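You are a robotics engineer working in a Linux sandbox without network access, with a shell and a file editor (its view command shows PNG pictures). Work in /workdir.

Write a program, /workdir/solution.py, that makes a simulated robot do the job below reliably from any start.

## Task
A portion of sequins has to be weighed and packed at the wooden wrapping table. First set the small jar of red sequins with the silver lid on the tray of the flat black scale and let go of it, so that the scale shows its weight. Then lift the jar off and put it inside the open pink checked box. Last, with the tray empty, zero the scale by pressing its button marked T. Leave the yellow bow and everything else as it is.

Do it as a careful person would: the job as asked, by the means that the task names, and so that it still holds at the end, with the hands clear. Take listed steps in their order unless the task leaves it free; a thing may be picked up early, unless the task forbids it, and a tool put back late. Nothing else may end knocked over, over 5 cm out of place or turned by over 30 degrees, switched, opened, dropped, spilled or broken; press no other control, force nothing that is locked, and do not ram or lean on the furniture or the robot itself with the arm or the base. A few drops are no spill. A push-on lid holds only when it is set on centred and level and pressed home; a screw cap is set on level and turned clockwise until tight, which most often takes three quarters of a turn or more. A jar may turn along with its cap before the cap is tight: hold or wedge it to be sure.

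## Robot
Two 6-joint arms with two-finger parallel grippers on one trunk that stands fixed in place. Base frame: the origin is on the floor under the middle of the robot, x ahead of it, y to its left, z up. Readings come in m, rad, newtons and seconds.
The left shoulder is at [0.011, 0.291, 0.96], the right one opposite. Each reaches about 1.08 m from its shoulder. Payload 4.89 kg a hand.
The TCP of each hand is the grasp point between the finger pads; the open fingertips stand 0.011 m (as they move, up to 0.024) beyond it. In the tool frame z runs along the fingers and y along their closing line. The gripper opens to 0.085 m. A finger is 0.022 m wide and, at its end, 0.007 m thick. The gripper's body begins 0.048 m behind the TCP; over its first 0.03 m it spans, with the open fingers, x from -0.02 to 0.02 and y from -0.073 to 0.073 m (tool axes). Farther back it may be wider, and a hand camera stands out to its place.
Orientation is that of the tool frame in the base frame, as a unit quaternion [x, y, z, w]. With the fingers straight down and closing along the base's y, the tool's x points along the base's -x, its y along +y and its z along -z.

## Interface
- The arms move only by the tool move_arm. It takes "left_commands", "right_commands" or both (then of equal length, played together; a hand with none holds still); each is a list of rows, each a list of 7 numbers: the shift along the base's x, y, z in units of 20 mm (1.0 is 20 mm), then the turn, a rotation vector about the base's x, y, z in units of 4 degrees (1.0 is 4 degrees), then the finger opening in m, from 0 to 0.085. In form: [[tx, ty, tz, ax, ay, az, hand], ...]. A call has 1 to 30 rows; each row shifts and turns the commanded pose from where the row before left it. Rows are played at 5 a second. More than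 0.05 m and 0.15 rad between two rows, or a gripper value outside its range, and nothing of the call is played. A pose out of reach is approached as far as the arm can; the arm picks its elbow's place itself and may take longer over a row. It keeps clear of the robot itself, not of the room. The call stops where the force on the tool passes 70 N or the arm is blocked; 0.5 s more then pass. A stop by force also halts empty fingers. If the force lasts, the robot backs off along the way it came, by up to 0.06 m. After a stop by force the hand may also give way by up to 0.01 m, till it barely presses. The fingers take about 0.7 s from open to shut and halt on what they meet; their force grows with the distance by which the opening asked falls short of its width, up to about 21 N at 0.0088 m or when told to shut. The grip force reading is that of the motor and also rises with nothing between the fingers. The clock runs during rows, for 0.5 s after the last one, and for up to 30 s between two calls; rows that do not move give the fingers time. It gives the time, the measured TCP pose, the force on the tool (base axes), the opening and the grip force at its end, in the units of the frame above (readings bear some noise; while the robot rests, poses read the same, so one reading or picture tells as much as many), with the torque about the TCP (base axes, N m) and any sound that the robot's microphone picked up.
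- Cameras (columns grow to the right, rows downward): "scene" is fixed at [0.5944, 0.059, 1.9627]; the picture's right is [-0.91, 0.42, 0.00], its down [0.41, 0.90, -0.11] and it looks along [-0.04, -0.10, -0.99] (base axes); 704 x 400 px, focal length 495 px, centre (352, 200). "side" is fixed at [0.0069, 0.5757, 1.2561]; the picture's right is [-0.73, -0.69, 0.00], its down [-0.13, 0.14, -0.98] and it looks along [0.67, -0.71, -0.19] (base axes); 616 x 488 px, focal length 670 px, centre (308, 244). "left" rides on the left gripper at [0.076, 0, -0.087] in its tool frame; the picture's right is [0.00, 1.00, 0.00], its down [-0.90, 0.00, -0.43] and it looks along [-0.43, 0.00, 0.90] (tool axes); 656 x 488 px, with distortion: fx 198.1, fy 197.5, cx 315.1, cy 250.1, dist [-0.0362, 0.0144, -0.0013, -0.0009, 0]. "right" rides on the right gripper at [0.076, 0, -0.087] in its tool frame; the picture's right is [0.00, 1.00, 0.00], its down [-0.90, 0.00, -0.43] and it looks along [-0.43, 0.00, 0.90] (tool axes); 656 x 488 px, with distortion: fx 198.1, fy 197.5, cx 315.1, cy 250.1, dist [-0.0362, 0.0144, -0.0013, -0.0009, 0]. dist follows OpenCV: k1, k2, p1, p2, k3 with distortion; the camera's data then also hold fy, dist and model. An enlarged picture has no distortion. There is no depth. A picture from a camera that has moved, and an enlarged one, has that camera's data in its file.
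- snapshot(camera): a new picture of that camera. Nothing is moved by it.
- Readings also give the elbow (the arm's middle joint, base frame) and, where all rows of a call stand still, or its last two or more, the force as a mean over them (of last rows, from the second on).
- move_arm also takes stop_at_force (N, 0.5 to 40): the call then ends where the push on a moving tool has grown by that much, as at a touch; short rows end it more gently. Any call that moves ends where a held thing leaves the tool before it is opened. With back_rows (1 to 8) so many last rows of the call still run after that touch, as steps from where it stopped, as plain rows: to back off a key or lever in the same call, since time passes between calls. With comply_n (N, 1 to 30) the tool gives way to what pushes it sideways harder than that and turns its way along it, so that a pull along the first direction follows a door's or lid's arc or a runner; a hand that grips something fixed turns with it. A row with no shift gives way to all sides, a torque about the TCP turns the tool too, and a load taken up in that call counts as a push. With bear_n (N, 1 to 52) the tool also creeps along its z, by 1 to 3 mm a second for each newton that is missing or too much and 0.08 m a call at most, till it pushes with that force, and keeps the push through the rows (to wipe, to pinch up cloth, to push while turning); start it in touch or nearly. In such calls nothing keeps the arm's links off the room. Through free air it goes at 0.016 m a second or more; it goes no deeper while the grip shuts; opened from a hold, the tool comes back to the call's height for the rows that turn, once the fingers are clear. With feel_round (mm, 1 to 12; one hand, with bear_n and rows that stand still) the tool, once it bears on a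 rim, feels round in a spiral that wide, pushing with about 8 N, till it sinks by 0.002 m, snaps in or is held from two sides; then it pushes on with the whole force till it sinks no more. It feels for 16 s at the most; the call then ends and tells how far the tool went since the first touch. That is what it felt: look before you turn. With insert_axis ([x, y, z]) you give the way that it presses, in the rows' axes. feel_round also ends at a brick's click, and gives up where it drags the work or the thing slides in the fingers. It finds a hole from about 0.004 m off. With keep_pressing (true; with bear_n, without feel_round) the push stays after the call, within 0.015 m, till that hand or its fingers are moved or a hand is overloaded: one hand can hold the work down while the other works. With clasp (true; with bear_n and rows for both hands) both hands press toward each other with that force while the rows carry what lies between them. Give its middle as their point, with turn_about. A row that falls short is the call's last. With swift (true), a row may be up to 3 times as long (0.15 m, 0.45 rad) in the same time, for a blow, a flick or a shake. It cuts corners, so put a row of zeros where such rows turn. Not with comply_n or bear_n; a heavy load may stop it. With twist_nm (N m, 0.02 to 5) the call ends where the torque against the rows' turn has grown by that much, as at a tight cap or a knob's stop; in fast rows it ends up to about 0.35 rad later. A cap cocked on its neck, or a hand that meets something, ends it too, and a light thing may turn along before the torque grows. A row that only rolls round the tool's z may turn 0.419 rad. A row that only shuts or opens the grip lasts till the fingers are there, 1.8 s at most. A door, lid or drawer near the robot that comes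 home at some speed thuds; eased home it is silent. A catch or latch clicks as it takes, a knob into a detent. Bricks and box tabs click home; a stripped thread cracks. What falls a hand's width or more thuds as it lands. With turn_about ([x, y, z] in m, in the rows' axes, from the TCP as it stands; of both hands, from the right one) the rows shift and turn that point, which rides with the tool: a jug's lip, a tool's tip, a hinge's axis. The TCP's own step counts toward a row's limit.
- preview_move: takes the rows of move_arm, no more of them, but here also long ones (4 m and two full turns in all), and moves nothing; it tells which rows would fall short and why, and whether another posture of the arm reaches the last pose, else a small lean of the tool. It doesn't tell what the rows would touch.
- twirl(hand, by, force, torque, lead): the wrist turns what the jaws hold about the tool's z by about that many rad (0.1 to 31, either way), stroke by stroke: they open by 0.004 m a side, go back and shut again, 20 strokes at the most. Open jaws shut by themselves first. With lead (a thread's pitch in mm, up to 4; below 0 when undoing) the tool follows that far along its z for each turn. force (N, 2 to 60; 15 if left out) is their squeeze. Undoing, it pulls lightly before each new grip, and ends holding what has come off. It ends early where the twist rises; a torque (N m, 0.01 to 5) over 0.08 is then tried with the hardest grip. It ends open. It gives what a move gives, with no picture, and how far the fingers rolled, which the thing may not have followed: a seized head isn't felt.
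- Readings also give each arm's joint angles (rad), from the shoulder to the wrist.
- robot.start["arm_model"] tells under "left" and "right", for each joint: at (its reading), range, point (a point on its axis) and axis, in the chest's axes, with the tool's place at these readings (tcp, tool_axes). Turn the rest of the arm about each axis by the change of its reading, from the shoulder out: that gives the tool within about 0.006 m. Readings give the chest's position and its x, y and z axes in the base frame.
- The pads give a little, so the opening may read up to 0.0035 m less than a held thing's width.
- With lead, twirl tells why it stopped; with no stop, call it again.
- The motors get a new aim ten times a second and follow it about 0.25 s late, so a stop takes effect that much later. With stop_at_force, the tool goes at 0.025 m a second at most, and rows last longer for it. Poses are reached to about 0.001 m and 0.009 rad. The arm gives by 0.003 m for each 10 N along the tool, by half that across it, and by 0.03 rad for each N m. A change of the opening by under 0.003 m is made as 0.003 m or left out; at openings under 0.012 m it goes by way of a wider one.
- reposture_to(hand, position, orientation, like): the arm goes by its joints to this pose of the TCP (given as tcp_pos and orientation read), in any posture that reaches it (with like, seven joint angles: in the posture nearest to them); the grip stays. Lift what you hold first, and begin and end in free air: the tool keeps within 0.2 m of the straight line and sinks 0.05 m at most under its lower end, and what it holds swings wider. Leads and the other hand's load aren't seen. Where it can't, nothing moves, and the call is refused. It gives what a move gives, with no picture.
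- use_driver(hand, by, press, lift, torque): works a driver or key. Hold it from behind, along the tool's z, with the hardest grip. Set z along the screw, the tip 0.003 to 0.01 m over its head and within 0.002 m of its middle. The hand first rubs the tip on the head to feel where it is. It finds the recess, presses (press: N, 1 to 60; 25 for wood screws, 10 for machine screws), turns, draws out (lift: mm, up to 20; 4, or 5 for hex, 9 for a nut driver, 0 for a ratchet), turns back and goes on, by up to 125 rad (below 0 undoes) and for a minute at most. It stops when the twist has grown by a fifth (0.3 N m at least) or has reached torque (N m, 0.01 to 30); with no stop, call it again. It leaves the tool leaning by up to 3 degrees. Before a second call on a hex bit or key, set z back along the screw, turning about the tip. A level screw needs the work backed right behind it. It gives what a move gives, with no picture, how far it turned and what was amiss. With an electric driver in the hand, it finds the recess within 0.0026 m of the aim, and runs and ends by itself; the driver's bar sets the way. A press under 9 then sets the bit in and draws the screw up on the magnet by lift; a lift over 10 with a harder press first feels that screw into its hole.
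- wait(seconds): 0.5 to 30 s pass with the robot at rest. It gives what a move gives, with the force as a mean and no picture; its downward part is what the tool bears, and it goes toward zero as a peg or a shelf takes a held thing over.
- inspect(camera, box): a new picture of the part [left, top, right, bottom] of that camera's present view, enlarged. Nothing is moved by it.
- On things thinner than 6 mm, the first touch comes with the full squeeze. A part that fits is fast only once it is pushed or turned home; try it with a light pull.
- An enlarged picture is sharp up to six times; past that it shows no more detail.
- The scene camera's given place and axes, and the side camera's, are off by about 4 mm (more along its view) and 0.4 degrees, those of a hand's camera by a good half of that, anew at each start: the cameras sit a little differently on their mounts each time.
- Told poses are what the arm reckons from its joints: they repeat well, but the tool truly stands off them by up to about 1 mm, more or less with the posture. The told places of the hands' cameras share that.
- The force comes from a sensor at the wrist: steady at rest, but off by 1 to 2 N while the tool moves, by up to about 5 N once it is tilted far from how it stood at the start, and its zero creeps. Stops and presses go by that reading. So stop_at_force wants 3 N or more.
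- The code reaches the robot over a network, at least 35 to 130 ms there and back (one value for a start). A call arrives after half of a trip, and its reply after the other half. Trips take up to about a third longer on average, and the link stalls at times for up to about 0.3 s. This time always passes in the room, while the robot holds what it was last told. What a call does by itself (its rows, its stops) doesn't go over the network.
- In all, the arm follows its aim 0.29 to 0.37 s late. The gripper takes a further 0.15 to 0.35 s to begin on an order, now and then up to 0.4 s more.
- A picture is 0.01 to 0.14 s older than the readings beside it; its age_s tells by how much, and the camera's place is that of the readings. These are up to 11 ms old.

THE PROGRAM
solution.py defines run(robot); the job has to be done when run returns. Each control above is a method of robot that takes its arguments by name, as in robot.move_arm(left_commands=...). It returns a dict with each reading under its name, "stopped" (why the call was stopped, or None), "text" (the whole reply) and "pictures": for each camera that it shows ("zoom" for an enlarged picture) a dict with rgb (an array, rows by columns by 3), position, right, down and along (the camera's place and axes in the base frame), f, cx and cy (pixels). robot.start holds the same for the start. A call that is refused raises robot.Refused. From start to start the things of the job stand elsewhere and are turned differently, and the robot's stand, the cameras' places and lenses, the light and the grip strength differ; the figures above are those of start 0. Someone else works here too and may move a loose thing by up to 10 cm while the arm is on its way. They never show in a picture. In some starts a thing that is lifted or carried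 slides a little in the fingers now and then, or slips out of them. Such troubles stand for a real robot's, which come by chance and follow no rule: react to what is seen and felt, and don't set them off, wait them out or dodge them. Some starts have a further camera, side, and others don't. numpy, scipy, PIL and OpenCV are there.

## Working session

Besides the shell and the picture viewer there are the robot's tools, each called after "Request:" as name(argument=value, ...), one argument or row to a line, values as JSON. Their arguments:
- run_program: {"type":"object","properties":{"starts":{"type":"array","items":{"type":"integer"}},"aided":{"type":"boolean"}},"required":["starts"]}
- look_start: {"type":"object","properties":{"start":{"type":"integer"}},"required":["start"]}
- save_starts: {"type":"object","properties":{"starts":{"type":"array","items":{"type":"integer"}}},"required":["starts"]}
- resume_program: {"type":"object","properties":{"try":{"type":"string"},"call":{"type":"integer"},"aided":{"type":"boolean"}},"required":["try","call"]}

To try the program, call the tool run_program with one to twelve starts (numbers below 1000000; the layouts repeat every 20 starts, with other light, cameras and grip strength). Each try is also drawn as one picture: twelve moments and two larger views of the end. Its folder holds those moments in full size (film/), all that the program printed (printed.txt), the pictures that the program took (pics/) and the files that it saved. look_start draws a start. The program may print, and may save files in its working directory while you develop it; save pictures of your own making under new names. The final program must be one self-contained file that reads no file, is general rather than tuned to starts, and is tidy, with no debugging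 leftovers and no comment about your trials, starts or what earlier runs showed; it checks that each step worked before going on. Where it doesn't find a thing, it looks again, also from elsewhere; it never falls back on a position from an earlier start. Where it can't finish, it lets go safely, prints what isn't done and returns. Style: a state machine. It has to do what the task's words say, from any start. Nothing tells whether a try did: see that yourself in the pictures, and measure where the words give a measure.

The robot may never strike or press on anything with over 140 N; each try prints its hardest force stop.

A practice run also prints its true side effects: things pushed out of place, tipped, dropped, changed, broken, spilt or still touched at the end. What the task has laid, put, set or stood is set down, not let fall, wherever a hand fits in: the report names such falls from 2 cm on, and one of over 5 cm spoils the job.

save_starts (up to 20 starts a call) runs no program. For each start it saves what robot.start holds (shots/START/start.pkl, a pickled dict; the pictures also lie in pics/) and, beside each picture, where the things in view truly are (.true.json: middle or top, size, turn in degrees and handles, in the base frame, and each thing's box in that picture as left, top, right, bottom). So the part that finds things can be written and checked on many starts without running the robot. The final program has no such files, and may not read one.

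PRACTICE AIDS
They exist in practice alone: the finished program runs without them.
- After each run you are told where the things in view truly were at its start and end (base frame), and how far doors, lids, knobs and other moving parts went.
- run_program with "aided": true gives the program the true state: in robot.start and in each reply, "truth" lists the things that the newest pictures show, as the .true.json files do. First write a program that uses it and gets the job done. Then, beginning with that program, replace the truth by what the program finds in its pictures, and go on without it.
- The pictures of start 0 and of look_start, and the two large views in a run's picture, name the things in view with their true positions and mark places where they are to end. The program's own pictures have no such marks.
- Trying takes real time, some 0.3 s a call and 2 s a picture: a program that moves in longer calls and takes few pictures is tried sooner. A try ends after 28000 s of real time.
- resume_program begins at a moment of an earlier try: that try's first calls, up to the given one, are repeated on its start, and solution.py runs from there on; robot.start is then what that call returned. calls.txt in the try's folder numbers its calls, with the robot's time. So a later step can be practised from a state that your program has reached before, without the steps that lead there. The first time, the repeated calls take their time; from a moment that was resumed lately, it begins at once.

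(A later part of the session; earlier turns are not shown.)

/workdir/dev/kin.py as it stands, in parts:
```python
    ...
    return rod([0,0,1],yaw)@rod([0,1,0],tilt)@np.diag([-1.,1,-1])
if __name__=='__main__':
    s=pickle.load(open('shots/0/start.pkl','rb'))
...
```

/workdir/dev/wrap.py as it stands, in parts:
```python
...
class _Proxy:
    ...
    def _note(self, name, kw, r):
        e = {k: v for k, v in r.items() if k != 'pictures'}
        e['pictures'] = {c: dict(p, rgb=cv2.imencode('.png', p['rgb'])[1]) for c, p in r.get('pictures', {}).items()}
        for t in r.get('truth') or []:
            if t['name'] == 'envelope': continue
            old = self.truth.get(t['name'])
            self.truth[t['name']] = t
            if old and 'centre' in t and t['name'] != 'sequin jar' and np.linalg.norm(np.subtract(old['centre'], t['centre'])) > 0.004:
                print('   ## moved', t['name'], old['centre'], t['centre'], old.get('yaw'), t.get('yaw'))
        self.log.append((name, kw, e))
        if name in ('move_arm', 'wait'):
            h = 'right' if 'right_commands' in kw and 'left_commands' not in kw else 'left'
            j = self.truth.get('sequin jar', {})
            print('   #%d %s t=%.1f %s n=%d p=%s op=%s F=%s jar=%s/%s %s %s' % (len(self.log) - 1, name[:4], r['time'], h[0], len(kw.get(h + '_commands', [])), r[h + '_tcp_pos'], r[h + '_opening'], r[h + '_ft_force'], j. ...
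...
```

Request:
run_program(
  starts=[1,2,3,4,14,16],
  aided=true,
)

```text
start 1: the program ran to its end; ended at 74 s after 72 calls; force stops 0; side effects: none; picture: runs/006_start1/film.png
truly, at the start (base frame, m): sequin jar middle [0.585, -0.073, 0.912], turned 24.0 degrees; postal scale pan top [0.768, 0.17, 0.898], turned -90.0 degrees; bow box middle [0.655, -0.291, 0.935], turned 48.0 degrees; postal scale tare button middle [0.664, 0.115, 0.899], slid to -0.0 (shut 0.0, open 0.002); envelope middle [0.657, -0.293, 0.889], turned 47.0 degrees; envelope middle [0.657, -0.287, 0.885], turned 48.0 degrees
truly, at the end (base frame, m): sequin jar middle [0.672, -0.273, 0.923], turned 25.0 degrees; postal scale pan top [0.768, 0.17, 0.898], turned -90.0 degrees; bow box middle [0.655, -0.291, 0.935], turned 48.0 degrees; postal scale tare button middle [0.664, 0.115, 0.899], slid to -0.0 (shut 0.0, open 0.002); lid middle [0.63, 0.6, 0.979], turned 90.0 degrees; glue stick middle [0.61, 0.34, 0.928], turned 90.0 degrees; brush glass middle [0.65, 0.48, 0.926], turned 90.0 degrees; wooden plaque middle [0.58, -0.6, 0.889], turned 90.0 degrees; paste jar middle [0.63, 0.6, 0.931], turned 90.0 degrees; envelope middle [0.658, -0.293, 0.889], turned 47.0 degrees; envelope middle [0.657, -0.287, 0.885], turned 48.0 degrees
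truly, parts that move: postal scale tare button slides from 0 (shut) to 2 (open) mm: -0 at the start, -0 to 1.6 on the way, -0 at the end; chains drawer slides from 0 (shut) to 105 (open) mm: -0 at the start, -0 to -0 on the way, -0 at the end; pegs drawer slides from 0 (shut) to 105 (open) mm: 0 at the start, 0 to 0 on the way, 0 at the end; bumpers drawer slides from 0 (shut) to 105 (open) mm: 0 at the start, 0 to 0 on the way, 0 at the end; corks drawer slides from 0 (shut) to 105 (open) mm: 0 at the start, 0 to 0 on the way, 0 at the end; dowels drawer slides from 0 (shut) to 105 (open) mm: 0 at the start, 0 to 0 on the way, 0 at the end; rivets drawer slides from 0 (shut) to 105 (open) mm: 0 at the start, 0 to 0 on the way, 0 at the end; springs drawer slides from 0 (shut) to 105 (open) mm: -0 at the start, -0 to -0 on the way, -0 at the end
, 0.93]/0  
   #34 move t=36.7 r n=10 p=[0.7687, 0.1695, 0.9355] op=0.0853 F=[-0.6, -0.3, 1.4] jar=[0.768, 0.17, 0.93]/0  
   #36 move t=38.6 r n=2 p=[0.7678, 0.1707, 0.9342] op=0.0483 F=[-0.7, -0.4, 0.9] jar=[0.768, 0.17, 0.93]/1  
   #38 move t=39.8 r n=2 p=[0.7684, 0.1696, 0.9617] op=0.0483 F=[-0.6, -0.8, -0.1] jar=[0.768, 0.169, 0.958]/0  
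      in hand [-0.0004 -0.0006 -0.0037] 0
   #40 move t=42.4 r n=9 p=[0.7113, -0.0892, 0.9627] op=0.0483 F=[-0.7, 0.0, 0.7] jar=[0.711, -0.09, 0.959]/0  
      in hand [-0.0003 -0.0008 -0.0037] 0
   #42 move t=43.8 r n=3 p=[0.7115, -0.0894, 1.0517] op=0.0483 F=[-0.8, -0.5, -0.1] jar=[0.712, -0.09, 1.048]/1  
      in hand [ 0.0005 -0.0006 -0.0037] 1
   #44 move t=45.9 r n=7 p=[0.6714, -0.2721, 1.0521] op=0.0483 F=[-1.2, 0.0, 0.3] jar=[0.672, -0.273, 1.049]/1  
      in hand [ 0.0006 -0.0009 -0.0031] 1
   #47 move t=47.8 r n=5 p=[0.6717, -0.2726, 0.9529] op=0.0483 F=[-1.0, -0.4, 0.4] jar=[0.672, -0.273, 0.949]/1  
      in hand [ 0.0003 -0.0004 -0.0039] 1
   #49 move t=50.2 r n=9 p=[0.6723, -0.2728, 0.9265] op=0.0483 F=[-0.9, -0.5, 2.5] jar=[0.672, -0.273, 0.923]/1  stopped in row 9 (right hand): the force on the tool changed by as much as was asked; the commanded pose now lies on the row's lin
   #51 move t=51.4 r n=2 p=[0.6723, -0.2729, 0.9265] op=0.0853 F=[-0.9, -0.3, 1.2] jar=[0.672, -0.273, 0.923]/0  
   #53 move t=53.7 r n=7 p=[0.6719, -0.2726, 1.0564] op=0.0853 F=[-1.5, 0.1, 0.5] jar=[0.672, -0.273, 0.923]/0  
   #55 wait t=55.8 l n=0 p=[0.4004, 0.4603, 1.1601] op=0.0853 F=[0.3, 0.0, -0.5] jar=[0.672, -0.273, 0.923]/0  
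   #57 move t=60.0 r n=17 p=[0.4002, -0.4601, 1.1598] op=0.0853 F=[-0.5, 0.2, -0.3] jar=[0.672, -0.273, 0.923]/0  
   #60 move t=63.4 l n=12 p=[0.6642, 0.1141, 0.9991] op=0.0 F=[0.4, 0.1, 0.2] jar=[0.672, -0.273, 0.923]/0  
   #63 move t=64.8 l n=3 p=[0.6637, 0.1157, 0.9493] op=0.0 F=[0.2, 0.1, 0.2] jar=[0.672, -0.273, 0.923]/0  
   #66 move t=68.1 l n=13 p=[0.6643, 0.1151, 0.9224] op=0.0 F=[-0.1, -0.1, 1.8] jar=[0.672, -0.273, 0.923]/0 click stopped in row 13 (left hand): the force on the tool changed by as much as was asked; the commanded pose now lies on the row's lin
   #67 move t=69.4 l n=3 p=[0.6637, 0.1148, 0.9779] op=0.0 F=[0.2, 0.2, -0.5] jar=[0.672, -0.273, 0.923]/0  
   #68 wait t=71.0 l n=0 p=[0.6637, 0.1148, 0.978] op=0.0 F=[0.4, 0.2, -0.6] jar=[0.672, -0.273, 0.923]/0  
   #71 move t=74.2 l n=12 p=[0.3996, 0.4592, 1.1604] op=0.0853 F=[0.6, 0.5, -0.3] jar=[0.672, -0.273, 0.923]/0

start 2: the program ran to its end; ended at 76 s after 71 calls; force stops 0; side effects: none; picture: runs/006_start2/film.png
truly, at the start (base frame, m): sequin jar middle [0.591, 0.145, 0.912], turned -107.0 degrees; postal scale pan top [0.768, 0.22, 0.898], turned -90.0 degrees; bow box middle [0.682, -0.287, 0.935], turned 147.0 degrees; postal scale tare button middle [0.664, 0.165, 0.899], slid to -0.0 (shut 0.0, open 0.002); envelope middle [0.683, -0.284, 0.889], turned 146.0 degrees; envelope middle [0.678, -0.286, 0.885], turned 148.0 degrees
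truly, at the end (base frame, m): sequin jar middle [0.703, -0.3, 0.923], turned -47.0 degrees; postal scale pan top [0.768, 0.22, 0.898], turned -90.0 degrees; bow box middle [0.682, -0.287, 0.935], turned 147.0 degrees; postal scale tare button middle [0.664, 0.165, 0.899], slid to -0.0 (shut 0.0, open 0.002); glue stick middle [0.61, 0.39, 0.928], turned 90.0 degrees; wooden plaque middle [0.58, -0.55, 0.889], turned 90.0 degrees; lid middle [0.63, 0.65, 0.979], turned 90.0 degrees; brush glass middle [0.65, 0.53, 0.926], turned 90.0 degrees; paste jar middle [0.63, 0.65, 0.931], turned 90.0 degrees; paint bottle middle [0.404, -0.857, 1.249], turned 179.0 degrees; paint bottle middle [0.463, -0.852, 1.249], turned 179.0 degrees; paint bottle middle [0.304, -0.861, 1.249], turned 174.0 degrees; envelope middle [0.678, -0.286, 0.885], turned 148.0 degrees; paint bottle middle [0.518, -0.861, 1.249], turned -173.0 degrees; envelope middle [0.683, -0.284, 0.889], turned 146.0 degrees
truly, parts that move: postal scale tare button slides from 0 (shut) to 2 (open) mm: -0 at the start, -0 to 1.6 on the way, -0 at the end; chains drawer slides from 0 (shut) to 105 (open) mm: -0 at the start, -0 to -0 on the way, -0 at the end; pegs drawer slides from 0 (shut) to 105 (open) mm: 0 at the start, 0 to 0 on the way, 0 at the end; bumpers drawer slides from 0 (shut) to 105 (open) mm: 0 at the start, 0 to 0 on the way, 0 at the end; corks drawer slides from 0 (shut) to 105 (open) mm: 0 at the start, 0 to 0 on the way, 0 at the end; dowels drawer slides from 0 (shut) to 105 (open) mm: 0 at the start, 0 to 0 on the way, 0 at the end; rivets drawer slides from 0 (shut) to 105 (open) mm: 0 at the start, 0 to 0 on the way, 0 at the end; springs drawer slides from 0 (shut) to 105 (open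) mm: -0 at the start, -0 to -0 on the way, -0 at the end
 1.249] 179.0 179.0
   ## moved paint bottle [0.463, -0.852, 1.249] [0.304, -0.861, 1.249] 179.0 174.0
   ## moved paint bottle [0.304, -0.861, 1.249] [0.404, -0.857, 1.249] 174.0 179.0
   ## moved paint bottle [0.404, -0.857, 1.249] [0.463, -0.852, 1.249] 179.0 179.0
   ## moved paint bottle [0.463, -0.852, 1.249] [0.304, -0.861, 1.249] 179.0 174.0
   ## moved paint bottle [0.304, -0.861, 1.249] [0.404, -0.857, 1.249] 174.0 179.0
   ## moved paint bottle [0.404, -0.857, 1.249] [0.463, -0.852, 1.249] 179.0 179.0
   ## moved paint bottle [0.463, -0.852, 1.249] [0.304, -0.861, 1.249] 179.0 174.0
   #65 move t=68.7 l n=13 p=[0.6642, 0.1656, 0.9224] op=0.0 F=[-0.4, 0.4, 1.3] jar=[0.703, -0.3, 0.923]/0 click stopped in row 12 (left hand): the force on the tool changed by as much as was asked; the commanded pose now lies on the row's lin
   ## moved paint bottle [0.304, -0.861, 1.249] [0.404, -0.857, 1.249] 174.0 179.0
   ## moved paint bottle [0.404, -0.857, 1.249] [0.463, -0.852, 1.249] 179.0 179.0
   #66 move t=70.9 l n=3 p=[0.6634, 0.1642, 0.9784] op=0.0 F=[0.2, 0.9, -1.3] jar=[0.703, -0.3, 0.923]/0  
   ## moved paint bottle [0.463, -0.852, 1.249] [0.404, -0.857, 1.249] 179.0 179.0
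   ## moved paint bottle [0.404, -0.857, 1.249] [0.463, -0.852, 1.249] 179.0 179.0
   #67 wait t=72.6 l n=0 p=[0.6634, 0.1642, 0.9784] op=0.0 F=[0.2, 0.5, -1.3] jar=[0.703, -0.3, 0.923]/0  
   ## moved paint bottle [0.463, -0.852, 1.249] [0.404, -0.857, 1.249] 179.0 179.0
   ## moved paint bottle [0.404, -0.857, 1.249] [0.463, -0.852, 1.249] 179.0 179.0
   ## moved paint bottle [0.463, -0.852, 1.249] [0.404, -0.857, 1.249] 179.0 179.0
   ## moved paint bottle [0.404, -0.857, 1.249] [0.463, -0.852, 1.249] 179.0 179.0
   ## moved paint bottle [0.463, -0.852, 1.249] [0.404, -0.857, 1.249] 179.0 179.0
   ## moved paint bottle [0.404, -0.857, 1.249] [0.463, -0.852, 1.249] 179.0 179.0
   ## moved paint bottle [0.463, -0.852, 1.249] [0.304, -0.861, 1.249] 179.0 174.0
   ## moved paint bottle [0.304, -0.861, 1.249] [0.518, -0.861, 1.249] 174.0 -173.0
   #70 move t=76.0 l n=12 p=[0.4003, 0.4598, 1.159] op=0.0851 F=[-0.3, 0.3, -0.4] jar=[0.703, -0.3, 0.923]/0  
   ## moved paint bottle [0.518, -0.861, 1.249] [0.404, -0.857, 1.249] -173.0 179.0
   ## moved paint bottle [0.404, -0.857, 1.249] [0.463, -0.852, 1.249] 179.0 179.0
   ## moved paint bottle [0.463, -0.852, 1.249] [0.304, -0.861, 1.249] 179.0 174.0
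   ## moved paint bottle [0.304, -0.861, 1.249] [0.518, -0.861, 1.249] 174.0 -173.0

start 3: the program ran to its end; ended at 69 s after 71 calls; force stops 0; side effects: none; picture: runs/006_start3/film.png
truly, at the start (base frame, m): sequin jar middle [0.66, 0.083, 0.912], turned -100.0 degrees; postal scale pan top [0.768, 0.22, 0.898], turned -90.0 degrees; bow box middle [0.702, -0.185, 0.935], turned 78.0 degrees; postal scale tare button middle [0.664, 0.165, 0.899], slid to -0.0 (shut 0.0, open 0.002); envelope middle [0.705, -0.185, 0.889], turned 77.0 degrees; envelope middle [0.702, -0.181, 0.885], turned 78.0 degrees; glue stick middle [0.61, 0.39, 0.928], turned 90.0 degrees
truly, at the end (base frame, m): sequin jar middle [0.7, -0.179, 0.914], turned 110.0 degrees; postal scale pan top [0.776, 0.258, 0.898], turned -99.0 degrees; bow box middle [0.702, -0.185, 0.935], turned 78.0 degrees; postal scale tare button middle [0.664, 0.22, 0.899], slid to -0.0 (shut 0.0, open 0.002); glue stick middle [0.61, 0.39, 0.928], turned 90.0 degrees; wooden plaque middle [0.58, -0.55, 0.889], turned 90.0 degrees; brush glass middle [0.65, 0.53, 0.926], turned 90.0 degrees; paste jar middle [0.63, 0.65, 0.931], turned 90.0 degrees; paint bottle middle [0.404, -0.857, 1.249], turned 179.0 degrees; paint bottle middle [0.463, -0.852, 1.249], turned 179.0 degrees; paint bottle middle [0.518, -0.861, 1.249], turned -173.0 degrees
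truly, parts that move: postal scale tare button slides from 0 (shut) to 2 (open) mm: -0 at the start, -0 to 1.6 on the way, -0 at the end; rivets drawer slides from 0 (shut) to 105 (open) mm: 0 at the start, 0 to 0 on the way, 0 at the end; spare keys drawer slides from 0 (shut) to 105 (open) mm: 0 at the start, 0 to 0 on the way, 0 at the end; clips drawer slides from 0 (shut) to 105 (open) mm: 0 at the start, 0 to 0 on the way, 0 at the end; chains drawer slides from 0 (shut) to 105 (open) mm: -0 at the start, -0 to -0 on the way, -0 at the end; pegs drawer slides from 0 (shut) to 105 (open) mm: 0 at the start, 0 to 0 on the way, 0 at the end; bumpers drawer slides from 0 (shut) to 105 (open) mm: 0 at the start, 0 to 0 on the way, 0 at the end; corks drawer slides from 0 (shut) to 105 (open) mm: 0 at the start, 0 to 0 on the way, 0 at the end
moved paint bottle [0.463, -0.852, 1.249] [0.404, -0.857, 1.249] 179.0 179.0
   ## moved paint bottle [0.404, -0.857, 1.249] [0.463, -0.852, 1.249] 179.0 179.0
   #62 move t=60.2 l n=3 p=[0.6638, 0.2203, 0.9489] op=0.0 F=[0.5, 0.2, 1.3] jar=[0.7, -0.179, 0.914]/90  
   ## moved paint bottle [0.463, -0.852, 1.249] [0.404, -0.857, 1.249] 179.0 179.0
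   ## moved paint bottle [0.404, -0.857, 1.249] [0.463, -0.852, 1.249] 179.0 179.0
   ## moved paint bottle [0.463, -0.852, 1.249] [0.404, -0.857, 1.249] 179.0 179.0
   ## moved paint bottle [0.404, -0.857, 1.249] [0.463, -0.852, 1.249] 179.0 179.0
   ## moved paint bottle [0.463, -0.852, 1.249] [0.404, -0.857, 1.249] 179.0 179.0
   ## moved paint bottle [0.404, -0.857, 1.249] [0.463, -0.852, 1.249] 179.0 179.0
   #65 move t=63.5 l n=13 p=[0.6642, 0.2202, 0.9226] op=0.0 F=[0.4, -0.1, 2.6] jar=[0.7, -0.179, 0.914]/90 click stopped in row 13 (left hand): the force on the tool changed by as much as was asked; the commanded pose now lies on the row's lin
   ## moved paint bottle [0.463, -0.852, 1.249] [0.404, -0.857, 1.249] 179.0 179.0
   ## moved paint bottle [0.404, -0.857, 1.249] [0.463, -0.852, 1.249] 179.0 179.0
   #66 move t=64.7 l n=3 p=[0.6632, 0.2201, 0.9782] op=0.0 F=[0.0, 0.3, 0.1] jar=[0.7, -0.179, 0.914]/90  
   ## moved paint bottle [0.463, -0.852, 1.249] [0.404, -0.857, 1.249] 179.0 179.0
   ## moved paint bottle [0.404, -0.857, 1.249] [0.463, -0.852, 1.249] 179.0 179.0
   #67 wait t=66.3 l n=0 p=[0.6632, 0.22, 0.978] op=0.0 F=[-0.1, 0.3, 0.5] jar=[0.7, -0.179, 0.914]/90  
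   ## moved paint bottle [0.463, -0.852, 1.249] [0.404, -0.857, 1.249] 179.0 179.0
   ## moved paint bottle [0.404, -0.857, 1.249] [0.463, -0.852, 1.249] 179.0 179.0
   ## moved paint bottle [0.463, -0.852, 1.249] [0.404, -0.857, 1.249] 179.0 179.0
   ## moved paint bottle [0.404, -0.857, 1.249] [0.463, -0.852, 1.249] 179.0 179.0
   ## moved paint bottle [0.463, -0.852, 1.249] [0.404, -0.857, 1.249] 179.0 179.0
   ## moved paint bottle [0.404, -0.857, 1.249] [0.463, -0.852, 1.249] 179.0 179.0
   ## moved paint bottle [0.463, -0.852, 1.249] [0.518, -0.861, 1.249] 179.0 -173.0
   #70 move t=69.3 l n=11 p=[0.4004, 0.4596, 1.1593] op=0.0848 F=[-0.2, -0.2, -0.2] jar=[0.7, -0.179, 0.914]/90  
   ## moved paint bottle [0.518, -0.861, 1.249] [0.404, -0.857, 1.249] -173.0 179.0
   ## moved paint bottle [0.404, -0.857, 1.249] [0.463, -0.852, 1.249] 179.0 179.0
   ## moved paint bottle [0.463, -0.852, 1.249] [0.518, -0.861, 1.249] 179.0 -173.0

start 4: the program ran to its end; ended at 111 s after 105 calls; force stops 0; side effects: none; picture: runs/006_start4/film.png
truly, at the start (base frame, m): sequin jar middle [0.741, -0.062, 0.912], turned -176.0 degrees; postal scale pan top [0.768, 0.17, 0.898], turned -90.0 degrees; bow box middle [0.752, -0.273, 0.935], turned 0.0 degrees; postal scale tare button middle [0.664, 0.115, 0.899], slid to -0.0 (shut 0.0, open 0.002)
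truly, at the end (base frame, m): sequin jar middle [0.752, -0.273, 0.923], turned 94.0 degrees; postal scale pan top [0.768, 0.17, 0.898], turned -90.0 degrees; bow box middle [0.752, -0.273, 0.935], turned 0.0 degrees; postal scale tare button middle [0.664, 0.115, 0.899], slid to -0.0 (shut 0.0, open 0.002); lid middle [0.63, 0.6, 0.979], turned 90.0 degrees; glue stick middle [0.61, 0.34, 0.928], turned 90.0 degrees; brush glass middle [0.65, 0.48, 0.926], turned 90.0 degrees; wooden plaque middle [0.58, -0.6, 0.889], turned 90.0 degrees; paste jar middle [0.63, 0.6, 0.931], turned 90.0 degrees
truly, parts that move: postal scale tare button slides from 0 (shut) to 2 (open) mm: -0 at the start, -0 to 1.6 on the way, -0 at the end; spare keys drawer slides from 0 (shut) to 105 (open) mm: 0 at the start, 0 to 0 on the way, 0 at the end; staples drawer slides from 0 (shut) to 105 (open) mm: 0 at the start, 0 to 0 on the way, 0 at the end; rivets drawer slides from 0 (shut) to 105 (open) mm: 0 at the start, 0 to 0 on the way, 0 at the end; screw eyes drawer slides from 0 (shut) to 105 (open) mm: 0 at the start, 0 to 0 on the way, 0 at the end; clips drawer slides from 0 (shut) to 105 (open) mm: 0 at the start, 0 to 0 on the way, 0 at the end; pegs drawer slides from 0 (shut) to 105 (open) mm: 0 at the start, 0 to 0 on the way, 0 at the end; chains drawer slides from 0 (shut) to 105 (open) mm: -0 at the start, -0 to -0 on the way, -0 at the end
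 
   #67 move t=72.6 r n=10 p=[0.7763, -0.0989, 0.9165] op=0.0851 F=[-0.2, -1.7, 1.0] jar=[0.776, -0.099, 0.912]/0  
   #69 move t=74.7 r n=2 p=[0.776, -0.099, 0.9167] op=0.0481 F=[0.1, -1.3, 0.3] jar=[0.776, -0.099, 0.912]/0  
   #71 move t=76.0 r n=3 p=[0.7757, -0.0992, 0.962] op=0.0481 F=[-0.1, -1.4, -0.8] jar=[0.776, -0.099, 0.957]/1  
      in hand [ 0.0003  0.0002 -0.005 ] 1
   #73 move t=77.0 r n=1 p=[0.7759, -0.0992, 0.9618] op=0.0481 F=[0.2, -1.0, -0.5] jar=[0.776, -0.099, 0.957]/0  
      in hand [ 0.0001  0.0002 -0.0048] 0
   #75 move t=78.7 r n=4 p=[0.7761, -0.0991, 1.052] op=0.0481 F=[0.3, -1.2, -0.5] jar=[0.776, -0.099, 1.048]/0  
      in hand [-0.0001  0.0001 -0.004 ] 0
   #77 move t=81.4 r n=9 p=[0.7515, -0.2732, 1.0526] op=0.0481 F=[0.1, -0.4, -0.2] jar=[0.752, -0.273, 1.048]/1  
      in hand [ 0.0005  0.0002 -0.0046] 1
   #80 move t=83.3 r n=5 p=[0.7517, -0.2728, 0.9535] op=0.0481 F=[-0.6, -1.1, 0.2] jar=[0.752, -0.273, 0.949]/0  
      in hand [ 0.0003 -0.0002 -0.0045] 0
   #82 move t=85.8 r n=9 p=[0.752, -0.2729, 0.9276] op=0.0481 F=[0.0, -0.8, 1.3] jar=[0.752, -0.273, 0.923]/1  stopped in row 9 (right hand): the force on the tool changed by as much as was asked; the commanded pose now lies on the row's lin
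   #84 move t=87.6 r n=2 p=[0.7521, -0.2729, 0.9277] op=0.0851 F=[-0.3, -0.7, 0.5] jar=[0.752, -0.273, 0.923]/0  
   #86 move t=89.8 r n=7 p=[0.752, -0.2727, 1.0577] op=0.0851 F=[-0.2, -0.9, 0.6] jar=[0.752, -0.273, 0.923]/0  
   #88 wait t=92.0 l n=0 p=[0.3999, 0.4591, 1.1607] op=0.0851 F=[0.1, 0.8, 0.0] jar=[0.752, -0.273, 0.923]/0  
   #90 move t=94.9 r n=11 p=[0.3998, -0.4593, 1.1587] op=0.0851 F=[0.0, -0.8, -0.2] jar=[0.752, -0.273, 0.923]/0  
   #93 move t=99.1 l n=12 p=[0.6644, 0.1148, 0.9985] op=0.0 F=[0.1, 0.7, 0.7] jar=[0.752, -0.273, 0.923]/0  
   #96 move t=101.4 l n=3 p=[0.6641, 0.1148, 0.9494] op=0.0 F=[0.1, 0.5, 0.7] jar=[0.752, -0.273, 0.923]/0  
   #99 move t=104.6 l n=13 p=[0.6635, 0.1147, 0.9233] op=0.0 F=[0.5, 0.8, 2.4] jar=[0.752, -0.273, 0.923]/0 click stopped in row 12 (left hand): the force on the tool changed by as much as was asked; the commanded pose now lies on the row's lin
   #100 move t=105.9 l n=3 p=[0.6646, 0.1151, 0.9783] op=0.0 F=[0.7, 0.9, -0.3] jar=[0.752, -0.273, 0.923]/0  
   #101 wait t=107.5 l n=0 p=[0.6646, 0.115, 0.9784] op=0.0 F=[0.9, 1.1, -0.4] jar=[0.752, -0.273, 0.923]/0  
   #104 move t=110.7 l n=12 p=[0.3993, 0.4598, 1.1605] op=0.0851 F=[0.1, 0.5, 0.3] jar=[0.752, -0.273, 0.923]/0

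start 14: the program ran to its end; ended at 76 s after 72 calls; force stops 0; side effects: none; picture: runs/006_start14/film.png
truly, at the start (base frame, m): sequin jar middle [0.571, 0.109, 0.912], turned -14.0 degrees; postal scale pan top [0.768, 0.27, 0.898], turned -90.0 degrees; bow box middle [0.749, -0.226, 0.935], turned -174.0 degrees; postal scale tare button middle [0.664, 0.215, 0.899], slid to -0.0 (shut 0.0, open 0.002); glue stick middle [0.61, 0.44, 0.928], turned 90.0 degrees; postal scale middle [0.75, 0.27, 0.889], turned -90.0 degrees; brush glass middle [0.65, 0.58, 0.926], turned 90.0 degrees
truly, at the end (base frame, m): sequin jar middle [0.775, -0.223, 0.923], turned -25.0 degrees; postal scale pan top [0.768, 0.27, 0.898], turned -90.0 degrees; bow box middle [0.749, -0.226, 0.935], turned -174.0 degrees; postal scale tare button middle [0.664, 0.215, 0.899], slid to -0.0 (shut 0.0, open 0.002); glue stick middle [0.61, 0.44, 0.928], turned 90.0 degrees; wooden plaque middle [0.58, -0.5, 0.889], turned 90.0 degrees; brush glass middle [0.65, 0.58, 0.926], turned 90.0 degrees; lid middle [0.63, 0.7, 0.979], turned 90.0 degrees; paint bottle middle [0.252, -0.804, 1.249], turned 179.0 degrees; paste jar middle [0.63, 0.7, 0.931], turned 90.0 degrees
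truly, parts that move: postal scale tare button slides from 0 (shut) to 2 (open) mm: -0 at the start, -0 to 1.6 on the way, -0 at the end; chains drawer slides from 0 (shut) to 105 (open) mm: -0 at the start, -0 to -0 on the way, -0 at the end; pegs drawer slides from 0 (shut) to 105 (open) mm: 0 at the start, 0 to 0 on the way, 0 at the end; bumpers drawer slides from 0 (shut) to 105 (open) mm: 0 at the start, 0 to 0 on the way, 0 at the end; corks drawer slides from 0 (shut) to 105 (open) mm: 0 at the start, 0 to 0 on the way, 0 at the end; dowels drawer slides from 0 (shut) to 105 (open) mm: 0 at the start, 0 to 0 on the way, 0 at the end; springs drawer slides from 0 (shut) to 105 (open) mm: -0 at the start, -0 to -0 on the way, -0 at the end; rivets drawer slides from 0 (shut) to 105 (open) mm: 0 at the start, 0 to 0 on the way, 0 at the end
r=[0.768, 0.27, 0.93]/0  
   #34 move t=37.8 r n=11 p=[0.7682, 0.2698, 0.9347] op=0.0853 F=[-1.7, -0.9, 0.1] jar=[0.768, 0.27, 0.93]/0  
   #36 move t=39.8 r n=2 p=[0.7681, 0.2698, 0.9346] op=0.048 F=[-1.3, -1.0, 0.1] jar=[0.768, 0.27, 0.93]/0  
   #38 move t=41.0 r n=2 p=[0.7682, 0.2694, 0.9619] op=0.048 F=[-1.6, -0.9, -1.4] jar=[0.768, 0.27, 0.957]/0  
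      in hand [-0.0002  0.0006 -0.0049] 0
   #40 move t=43.4 r n=8 p=[0.7711, 0.032, 0.9625] op=0.048 F=[-0.8, -0.7, -0.7] jar=[0.771, 0.032, 0.958]/0  
      in hand [-0.0001  0.     -0.0045] 0
   #42 move t=44.7 r n=3 p=[0.7703, 0.032, 1.0514] op=0.048 F=[-1.3, -1.2, -0.7] jar=[0.77, 0.032, 1.047]/0  
      in hand [-0.0003  0.     -0.0044] 0
   #44 move t=47.3 r n=9 p=[0.7734, -0.2239, 1.0523] op=0.048 F=[-1.0, -0.5, -0.5] jar=[0.773, -0.224, 1.048]/0  
      in hand [-0.0004 -0.0001 -0.0043] 0
   #47 move t=49.1 r n=5 p=[0.7743, -0.2231, 0.9529] op=0.048 F=[-1.1, -1.2, -0.5] jar=[0.774, -0.223, 0.948]/0  
      in hand [-0.0003  0.0001 -0.0049] 0
   #49 move t=51.5 r n=9 p=[0.7748, -0.2232, 0.9277] op=0.048 F=[-0.9, -0.9, 0.8] jar=[0.775, -0.223, 0.923]/0  stopped in row 9 (right hand): the force on the tool changed by as much as was asked; the commanded pose now lies on the row's lin
   #51 move t=53.4 r n=2 p=[0.7747, -0.2232, 0.9277] op=0.0853 F=[-1.2, -1.0, 0.3] jar=[0.775, -0.223, 0.923]/0  
   #53 move t=55.5 r n=7 p=[0.7748, -0.2233, 1.0582] op=0.0853 F=[-1.3, -0.8, -0.4] jar=[0.775, -0.223, 0.923]/0  
   #55 wait t=57.6 l n=0 p=[0.4002, 0.4596, 1.1598] op=0.0853 F=[-0.1, -0.3, 0.0] jar=[0.775, -0.223, 0.923]/0  
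   #57 move t=62.8 r n=22 p=[0.4, -0.46, 1.1604] op=0.0853 F=[0.7, 0.5, 0.1] jar=[0.775, -0.223, 0.923]/0  
   #60 move t=65.6 l n=10 p=[0.6638, 0.2141, 0.9989] op=0.0 F=[0.2, 0.1, 0.1] jar=[0.775, -0.223, 0.923]/0  
   #63 move t=67.0 l n=3 p=[0.664, 0.2156, 0.9491] op=0.0 F=[0.1, 0.0, 0.1] jar=[0.775, -0.223, 0.923]/0  
   #66 move t=70.3 l n=13 p=[0.6643, 0.2155, 0.9226] op=0.0 F=[-0.1, 0.2, 2.0] jar=[0.775, -0.223, 0.923]/0 click stopped in row 13 (left hand): the force on the tool changed by as much as was asked; the commanded pose now lies on the row's lin
   #67 move t=71.6 l n=3 p=[0.6642, 0.2156, 0.9781] op=0.0 F=[0.4, -0.2, -0.3] jar=[0.775, -0.223, 0.923]/0  
   #68 wait t=73.1 l n=0 p=[0.6643, 0.2155, 0.978] op=0.0 F=[0.5, -0.1, -0.4] jar=[0.775, -0.223, 0.923]/0  
   #71 move t=76.1 l n=11 p=[0.3998, 0.4591, 1.16] op=0.0853 F=[0.3, -0.3, 0.2] jar=[0.775, -0.223, 0.923]/0

start 16: the program ran to its end; ended at 106 s after 99 calls; force stops 0; side effects: none; picture: runs/006_start16/film.png
truly, at the start (base frame, m): sequin jar middle [0.78, -0.06, 0.912], turned 155.0 degrees; postal scale pan top [0.768, 0.22, 0.898], turned -90.0 degrees; bow box middle [0.727, -0.305, 0.935], turned 17.0 degrees; postal scale tare button middle [0.664, 0.165, 0.899], slid to -0.0 (shut 0.0, open 0.002); glue stick middle [0.61, 0.39, 0.928], turned 90.0 degrees
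truly, at the end (base frame, m): sequin jar middle [0.728, -0.306, 0.923], turned 176.0 degrees; postal scale pan top [0.768, 0.22, 0.898], turned -90.0 degrees; bow box middle [0.727, -0.305, 0.935], turned 17.0 degrees; postal scale tare button middle [0.664, 0.165, 0.899], slid to -0.0 (shut 0.0, open 0.002); glue stick middle [0.61, 0.39, 0.928], turned 90.0 degrees; wooden plaque middle [0.58, -0.55, 0.889], turned 90.0 degrees; lid middle [0.63, 0.65, 0.979], turned 90.0 degrees; brush glass middle [0.65, 0.53, 0.926], turned 90.0 degrees; paste jar middle [0.63, 0.65, 0.931], turned 90.0 degrees; paint bottle middle [0.404, -0.857, 1.249], turned 179.0 degrees; paint bottle middle [0.464, -0.852, 1.249], turned 179.0 degrees; paint bottle middle [0.518, -0.861, 1.249], turned -173.0 degrees
truly, parts that move: postal scale tare button slides from 0 (shut) to 2 (open) mm: -0 at the start, -0 to 1.7 on the way, -0 at the end; spare keys drawer slides from 0 (shut) to 105 (open) mm: 0 at the start, 0 to 0 on the way, 0 at the end; staples drawer slides from 0 (shut) to 105 (open) mm: 0 at the start, 0 to 0 on the way, 0 at the end; hearts drawer slides from 0 (shut) to 105 (open) mm: -0 at the start, -0 to -0 on the way, -0 at the end; pom poms drawer slides from 0 (shut) to 105 (open) mm: 0 at the start, 0 to 0 on the way, 0 at the end; screw eyes drawer slides from 0 (shut) to 105 (open) mm: 0 at the start, 0 to 0 on the way, 0 at the end; rivets drawer slides from 0 (shut) to 105 (open) mm: 0 at the start, 0 to 0 on the way, 0 at the end; chains drawer slides from 0 (shut) to 105 (open) mm: -0 at the start, -0 to -0 on the way, -0 at the end
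le [0.404, -0.857, 1.249] [0.464, -0.852, 1.249] 179.0 179.0
   #90 move t=96.9 l n=3 p=[0.6639, 0.1633, 0.9493] op=0.0 F=[-0.5, 0.8, -0.2] jar=[0.728, -0.306, 0.923]/0  
   ## moved paint bottle [0.464, -0.852, 1.249] [0.404, -0.857, 1.249] 179.0 179.0
   ## moved paint bottle [0.404, -0.857, 1.249] [0.464, -0.852, 1.249] 179.0 179.0
   ## moved paint bottle [0.464, -0.852, 1.249] [0.404, -0.857, 1.249] 179.0 179.0
   ## moved paint bottle [0.404, -0.857, 1.249] [0.464, -0.852, 1.249] 179.0 179.0
   ## moved paint bottle [0.464, -0.852, 1.249] [0.404, -0.857, 1.249] 179.0 179.0
   ## moved paint bottle [0.404, -0.857, 1.249] [0.464, -0.852, 1.249] 179.0 179.0
   ## moved paint bottle [0.464, -0.852, 1.249] [0.518, -0.861, 1.249] 179.0 -173.0
   #93 move t=100.2 l n=13 p=[0.6644, 0.1645, 0.9228] op=0.0 F=[-0.1, 0.2, 2.2] jar=[0.728, -0.306, 0.923]/0 click stopped in row 12 (left hand): the force on the tool changed by as much as was asked; the commanded pose now lies on the row's lin
   ## moved paint bottle [0.518, -0.861, 1.249] [0.404, -0.857, 1.249] -173.0 179.0
   ## moved paint bottle [0.404, -0.857, 1.249] [0.464, -0.852, 1.249] 179.0 179.0
   #94 move t=101.5 l n=3 p=[0.6637, 0.1649, 0.9787] op=0.0 F=[-0.3, 0.9, -0.2] jar=[0.728, -0.306, 0.923]/0  
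   ## moved paint bottle [0.464, -0.852, 1.249] [0.404, -0.857, 1.249] 179.0 179.0
   ## moved paint bottle [0.404, -0.857, 1.249] [0.464, -0.852, 1.249] 179.0 179.0
   #95 wait t=103.0 l n=0 p=[0.6638, 0.1649, 0.9785] op=0.0 F=[0.0, 0.8, -0.4] jar=[0.728, -0.306, 0.923]/0  
   ## moved paint bottle [0.464, -0.852, 1.249] [0.404, -0.857, 1.249] 179.0 179.0
   ## moved paint bottle [0.404, -0.857, 1.249] [0.464, -0.852, 1.249] 179.0 179.0
   ## moved paint bottle [0.464, -0.852, 1.249] [0.404, -0.857, 1.249] 179.0 179.0
   ## moved paint bottle [0.404, -0.857, 1.249] [0.464, -0.852, 1.249] 179.0 179.0
   ## moved paint bottle [0.464, -0.852, 1.249] [0.404, -0.857, 1.249] 179.0 179.0
   ## moved paint bottle [0.404, -0.857, 1.249] [0.464, -0.852, 1.249] 179.0 179.0
   ## moved paint bottle [0.464, -0.852, 1.249] [0.518, -0.861, 1.249] 179.0 -173.0
   #98 move t=106.3 l n=12 p=[0.3995, 0.4604, 1.1594] op=0.085 F=[0.8, -0.2, -0.4] jar=[0.728, -0.306, 0.923]/0  
   ## moved paint bottle [0.518, -0.861, 1.249] [0.404, -0.857, 1.249] -173.0 179.0
   ## moved paint bottle [0.404, -0.857, 1.249] [0.464, -0.852, 1.249] 179.0 179.0
   ## moved paint bottle [0.464, -0.852, 1.249] [0.518, -0.861, 1.249] 179.0 -173.0
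```

```bash
cd /workdir; for n in 3 4 16; do echo == $n; grep -v 'paint bottle' runs/006_start$n/printed.txt | grep -v 'in hand' | sed 's/ F=\[[^]]*\]//' | cut -c1-190 | head -42 | awk 'NR<=42' | grep -n -B3 -A2 -E 'moved|left the|no longer|thud|stopped in row [0-9]+ \((left|right) hand\): [^t]|chest' | cut -c1-220; done; for n in 1 2 3 4 14 16; do echo == $n; grep -E 'plan|in hand' runs/006_start$n/printed.txt | tr '\n' ' ' | sed 's/  */ /g; s/in hand//g; s/plan/\nplan/g' ; echo; done
```

```text
== 3
5-   #9 move t=9.7 l n=10 p=[0.6606, 0.0821, 0.9169] op=0.0852 jar=[0.66, 0.083, 0.912]/0  
6-   #11 move t=11.6 l n=2 p=[0.6601, 0.0834, 0.9168] op=0.0484 jar=[0.66, 0.083, 0.912]/0  
7-   #13 move t=13.6 l n=3 p=[0.6599, 0.0834, 0.9619] op=0.0468 jar=[0.66, 0.083, 0.914]/1  
8:   ## moved postal scale tare button [0.664, 0.165, 0.899] [0.664, 0.22, 0.899] None None
9:   ## moved postal scale [0.75, 0.22, 0.889] [0.758, 0.26, 0.889] -90.0 -99.0
10-   #15 move t=15.6 l n=6 p=[0.7677, 0.2196, 0.9636] op=0.0464 jar=[0.758, 0.192, 0.932]/67  
11-   #18 move t=17.9 l n=10 p=[0.7688, 0.221, 0.9437] op=0.0464 jar=[0.758, 0.189, 0.923]/90  stopped in row 7 (left hand): the force on the tool changed by as much as was asked; the commanded
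== 4
1-   #1 move t=2.4 r n=8 p=[0.3999, -0.4602, 1.1606] op=0.0851 jar=[0.741, -0.062, 0.912]/0  
2-plan scale 0.17453292519943298 left [ 0.741 -0.062  0.917 -1.745  0.   ] [ 0.768  0.17   0.935 -1.745  0.   ] 0.034 0.044
3-   #4 move t=6.5 l n=16 p=[0.74, -0.0624, 1.0069] op=0.0851 jar=[0.75, -0.023, 0.912]/0  
4:   ## jar moved [ 0.741 -0.062  0.912] [ 0.755 -0.001  0.912]
5-plan scale 0.12234033428090751 left [ 7.550e-01 -1.000e-03  9.170e-01 -2.967e+00  0.000e+00] [ 0.768  0.17   0.935 -2.967  0.   ] 0.03 0.038
6-   #7 move t=9.9 l n=12 p=[0.7553, -0.0011, 1.0065] op=0.0851 jar=[0.757, 0.007, 0.912]/0  
7:   ## jar moved [ 0.755 -0.001  0.912] [0.757 0.007 0.912]
8-plan scale 0.8253836183331531 left [ 0.757  0.007  0.917 -2.793  0.   ] [ 0.768  0.17   0.935 -2.793  0.   ] 0.025 0.04
9-   #10 move t=11.3 l n=2 p=[0.7575, 0.0067, 1.0077] op=0.0851 jar=[0.757, 0.007, 0.912]/0  
--
25-   #44 move t=48.1 r n=2 p=[0.7689, 0.1697, 0.9619] op=0.0481 jar=[0.769, 0.17, 0.957]/1  
26-   #46 move t=50.3 r n=7 p=[0.773, -0.0281, 0.9623] op=0.0474 jar=[0.775, -0.026, 0.93]/0  
27-   #48 move t=51.7 r n=3 p=[0.7724, -0.0287, 1.0519] op=0.0462 jar=[0.774, -0.027, 1.019]/1  
28:   #50 move t=53.3 r n=9 p=[0.7747, -0.158, 1.0523] op=0.0296 jar=[0.776, -0.099, 0.912]/0 thud stopped in row 5 (right hand): the held thing left the tool; the commanded pose is now the mea
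29:['chest axes: [[1.0, 0.0001, 0.0001], [-0.0001, 1.0, 0.0], [-0.0001, 0.0, 1.0]]', 'heard: thud', 'stopped in row 5 (right hand): the held thing left the tool; the commanded pose is now the m
30-   #53 wait t=55.1 l n=0 p=[0.3998, 0.4592, 1.1607] op=0.0851 jar=[0.776, -0.099, 0.912]/0  
31-   #56 move t=57.6 r n=3 p=[0.7748, -0.1582, 1.052] op=0.0851 jar=[0.776, -0.099, 0.912]/0  
== 16
19-   #38 move t=44.1 r n=2 p=[0.7681, 0.2197, 0.9621] op=0.0484 jar=[0.768, 0.219, 0.957]/0  
20-   #40 move t=46.7 r n=9 p=[0.7595, -0.0299, 0.9619] op=0.0484 jar=[0.759, -0.03, 0.957]/0  
21-   #42 move t=48.3 r n=4 p=[0.7601, -0.0294, 1.0522] op=0.0484 jar=[0.759, -0.03, 1.047]/0  
22:   #44 move t=49.8 r n=9 p=[0.757, -0.1277, 1.0517] op=0.0 jar=[0.771, -0.071, 0.912]/0 thud stopped in row 4 (right hand): the held thing left the tool; the commanded pose is now the measur
23:['chest axes: [[1.0, 0.0, 0.0], [0.0, 1.0, 0.0], [0.0, 0.0, 1.0]]', 'heard: thud', 'stopped in row 4 (right hand): the held thing left the tool; the commanded pose is now the measured one']
24-   #47 wait t=51.5 l n=0 p=[0.3997, 0.4591, 1.1599] op=0.085 jar=[0.771, -0.071, 0.912]/0  
25-   #50 move t=54.0 r n=3 p=[0.7569, -0.1276, 1.0518] op=0.0846 jar=[0.771, -0.071, 0.912]/0  
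== 1

plan scale 0.42934432368185116 left [ 0.585 -0.073 0.917 -0.698 0. ] [ 0.768 0.17 0.935 -0.698 0. ] 0.028 0.047  [-0.0002 -0.0004 -0.004 ] 0  [-0.0006 -0.0002 -0.0049] 0 
plan box 1.1946410422937432 right [ 0.768 0.17 0.935 -1.92 0.419] [ 0.672 -0.272 0.928 -1.92 0.419] 0.045 0.038  [-0.0004 -0.0006 -0.0037] 0  [-0.0003 -0.0008 -0.0037] 0  [ 0.0005 -0.0006 -0.0037] 1  [ 0.0006 -0.0009 -0.0031] 1  [ 0.0003 -0.0004 -0.0039] 1 
== 2

plan scale 0.0002001999327325741 left [0.591 0.145 0.917 0. 0. ] [0.768 0.22 0.935 0. 0. ] 0.039 0.038  [ 0.0002 -0.0005 -0.005 ] 0  [ 0.0002 0. -0.0053] 0 
plan box 1.4684286595886904 left [0.768 0.219 0.935 0.873 0.593] [ 0.703 -0.301 0.928 1.92 0.593] 0.05 0.028  [ 0.0007 0. -0.0054] 0  [ 0.0008 -0.0001 -0.0062] 0  [ 0.0008 0.0002 -0.0053] 1  [-0.0007 0.0011 -0.0054] 0  [-0.0006 0.0004 -0.0059] 0 
== 3

plan scale 0.1219730477062697 left [0.66 0.083 0.917 1.222 0. ] [0.768 0.22 0.935 1.222 0. ] 0.034 0.046  [ 0.0001 -0.0004 -0.0479] 1  [-0.0097 -0.0276 -0.0316] 68 
plan box 1.3349637075360503 left [0.762 0.187 0.926 0. 0.209] [ 0.702 -0.185 0.928 1.92 0.209] 0.028 0.032  [ 0.0099 0.0001 -0.0052] 90  [ 0.0041 0.0084 -0.0047] 90  [ 0.0042 0.0098 -0.007 ] 90  [-0.0033 0.0098 -0.0074] 90  [-0.0028 0.0098 -0.0087] 90 
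== 4

plan scale 0.17453292519943298 left [ 0.741 -0.062 0.917 -1.745 0. ] [ 0.768 0.17 0.935 -1.745 0. ] 0.034 0.044 
plan scale 0.12234033428090751 left [ 7.550e-01 -1.000e-03 9.170e-01 -2.967e+00 0.000e+00] [ 0.768 0.17 0.935 -2.967 0. ] 0.03 0.038 
plan scale 0.8253836183331531 left [ 0.757 0.007 0.917 -2.793 0. ] [ 0.768 0.17 0.935 -2.793 0. ] 0.025 0.04  [ 0.0004 0.0003 -0.0051] 0  [ 0.0011 0.0003 -0.0057] 1 
plan box 1.2644542123735165 right [ 0.769 0.17 0.935 -1.92 0.419] [ 0.777 -0.273 0.928 -2.618 0.419] 0.045 0.034  [ 0.0001 0.0003 -0.0049] 1  [ 0.002 0.0021 -0.0323] 1  [ 0.0016 0.0017 -0.0329] 1  [ 0.0013 0.059 -0.1403] 0 
plan box 2.982239402925812 right [ 0.776 -0.099 0.917 1.571 0.209] [ 0.752 -0.273 0.928 0.524 0.209] 0.014 0.033  [ 0.0003 0.0002 -0.005 ] 1  [ 0.0001 0.0002 -0.0048] 0  [-0.0001 0.0001 -0.004 ] 0  [ 0.0005 0.0002 -0.0046] 1  [ 0.0003 -0.0002 -0.0045] 0 
== 14

plan scale 0.0 left [0.571 0.109 0.917 0. 0. ] [0.768 0.27 0.935 0. 0. ] 0.064 0.038  [-0.0006 0. -0.005 ] 0  [-0.0001 -0.0002 -0.0058] 0 
plan box 1.7386843512886796 right [ 0.768 0.27 0.935 -2.269 0.593] [ 0.774 -0.223 0.928 -2.443 0.593] 0.051 0.03  [-0.0002 0.0006 -0.0049] 0  [-0.0001 0. -0.0045] 0  [-0.0003 0. -0.0044] 0  [-0.0004 -0.0001 -0.0043] 0  [-0.0003 0.0001 -0.0049] 0 
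== 16

plan scale 0.4782204150464463 left [ 0.78 -0.06 0.917 2.269 0.209] [0.768 0.22 0.935 2.269 0.209] 0.035 0.051  [-0.0001 0.0002 -0.006 ] 1  [-0.0004 -0.0009 -0.0323] 1 
plan box 1.4389871375729493 right [ 0.768 0.22 0.935 -1.92 0.593] [ 0.751 -0.298 0.928 -2.269 0.593] 0.045 0.03  [-0.0011 -0.0007 -0.0051] 0  [-0.0005 -0.0001 -0.0049] 0  [-0.0011 -0.0006 -0.0052] 0  [ 0.014 0.0567 -0.1397] 0 
plan box 0.7358706497221948 right [ 0.771 -0.071 0.917 -1.047 0. ] [ 0.727 -0.305 0.928 -0.698 0. ] 0.034 0.026  [-0.0003 -0.0004 -0.0055] 1  [ 0.0001 -0.0003 -0.0055] 1  [ 0.0002 -0.0001 -0.0048] 0  [ 0.0005 -0.0004 -0.0058] 0  [-0.0003 -0.0005 -0.0057] 0 
```

```bash
cd /workdir; cat > dev/lg.py <<'E'
import pickle, cv2, numpy as np, glob, os
def load(d):
    log=pickle.load(open(d+'/log.pkl','rb'))
    return log
def pic(e,cam=None):
    c,p=next(iter(e['pictures'].items())) if cam is None else (cam,e['pictures'][cam])
    return dict(p,rgb=cv2.imdecode(p['rgb'],1))
def sheet(items,out,cols=4,sc=0.7):
    ims=[]
    for name,im in items:
        im=cv2.resize(np.ascontiguousarray(im[:,:,::-1]),None,fx=sc,fy=sc,interpolation=cv2.INTER_AREA); cv2.putText(im,name,(4,16),0,0.5,(0,255,0),1); ims.append(im)
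    H=max(i.shape[0] for i in ims); W=max(i.shape[1] for i in ims); rows=(len(ims)+cols-1)//cols
    o=np.zeros((rows*H,cols*W,3),np.uint8)
    for i,im in enumerate(ims): o[(i//cols)*H:(i//cols)*H+im.shape[0],(i%cols)*W:(i%cols)*W+im.shape[1]]=im
    cv2.imwrite(out,o)
if __name__=='__main__':
    import sys
    items=[]
    for a in sys.argv[3:]:
        d,ix=a.split(':'); log=load(glob.glob('runs/'+d)[0])
        for i in ix.split(','):
            i=int(i)
            while not log[i][2]['pictures']: i+=1
            items.append((f'{d}#{i}',pic(log[i][2])['rgb']))
    sheet(items,'dev/m1.png',int(sys.argv[1]),float(sys.argv[2]))
E
grep -v 'paint bottle' runs/006_start16/printed.txt | head -14 | cut -c1-170; python3 dev/lg.py 4 0.7 006_start3:12,14,16,17,19,21 006_start4:45,47,51,52 006_start16:12,16,18,20,45,46
```

```text
   #1 move t=2.5 r n=9 p=[0.3993, -0.4597, 1.1596] op=0.085 F=[0.0, 0.2, -0.3] jar=[0.78, -0.06, 0.912]/0  
plan scale 0.4782204150464463 left [ 0.78  -0.06   0.917  2.269  0.209] [0.768 0.22  0.935 2.269 0.209] 0.035 0.051
   #4 move t=7.9 l n=21 p=[0.7801, -0.0601, 1.0083] op=0.085 F=[0.1, 0.4, -0.3] jar=[0.78, -0.06, 0.912]/0  
   #7 move t=9.5 l n=3 p=[0.7799, -0.0602, 0.9667] op=0.085 F=[0.7, 0.8, -0.2] jar=[0.78, -0.06, 0.912]/0  
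   #9 move t=12.3 l n=10 p=[0.7797, -0.0601, 0.9161] op=0.085 F=[-0.3, 0.5, 0.0] jar=[0.78, -0.06, 0.912]/0  
   #11 move t=14.4 l n=2 p=[0.7797, -0.0601, 0.9177] op=0.0484 F=[0.7, 0.7, 0.1] jar=[0.779, -0.06, 0.912]/0  
   #13 move t=15.8 l n=3 p=[0.7801, -0.0602, 0.962] op=0.0484 F=[-0.2, 0.0, -1.2] jar=[0.78, -0.06, 0.956]/1  
      in hand [-0.0001  0.0002 -0.006 ] 1
   #15 move t=19.2 l n=10 p=[0.7684, 0.2199, 0.9623] op=0.0468 F=[0.5, 0.0, -0.1] jar=[0.768, 0.219, 0.93]/1  
      in hand [-0.0004 -0.0009 -0.0323] 1
   #18 move t=20.5 l n=10 p=[0.7683, 0.2198, 0.9622] op=0.0468 F=[0.6, -0.1, 0.5] jar=[0.768, 0.219, 0.93]/1  stopped in row 2 (left hand): the force on the tool changed 
   #20 move t=22.3 l n=2 p=[0.7683, 0.2198, 0.9623] op=0.085 F=[0.5, 0.2, -0.4] jar=[0.768, 0.22, 0.93]/0  
   #22 move t=24.1 l n=5 p=[0.7678, 0.2198, 1.0525] op=0.085 F=[0.6, 0.5, -0.5] jar=[0.768, 0.22, 0.93]/0  
   #24 wait t=26.2 l n=0 p=[0.7678, 0.2198, 1.0524] op=0.085 F=[1.1, 0.5, -0.3] jar=[0.768, 0.22, 0.93]/0  
```

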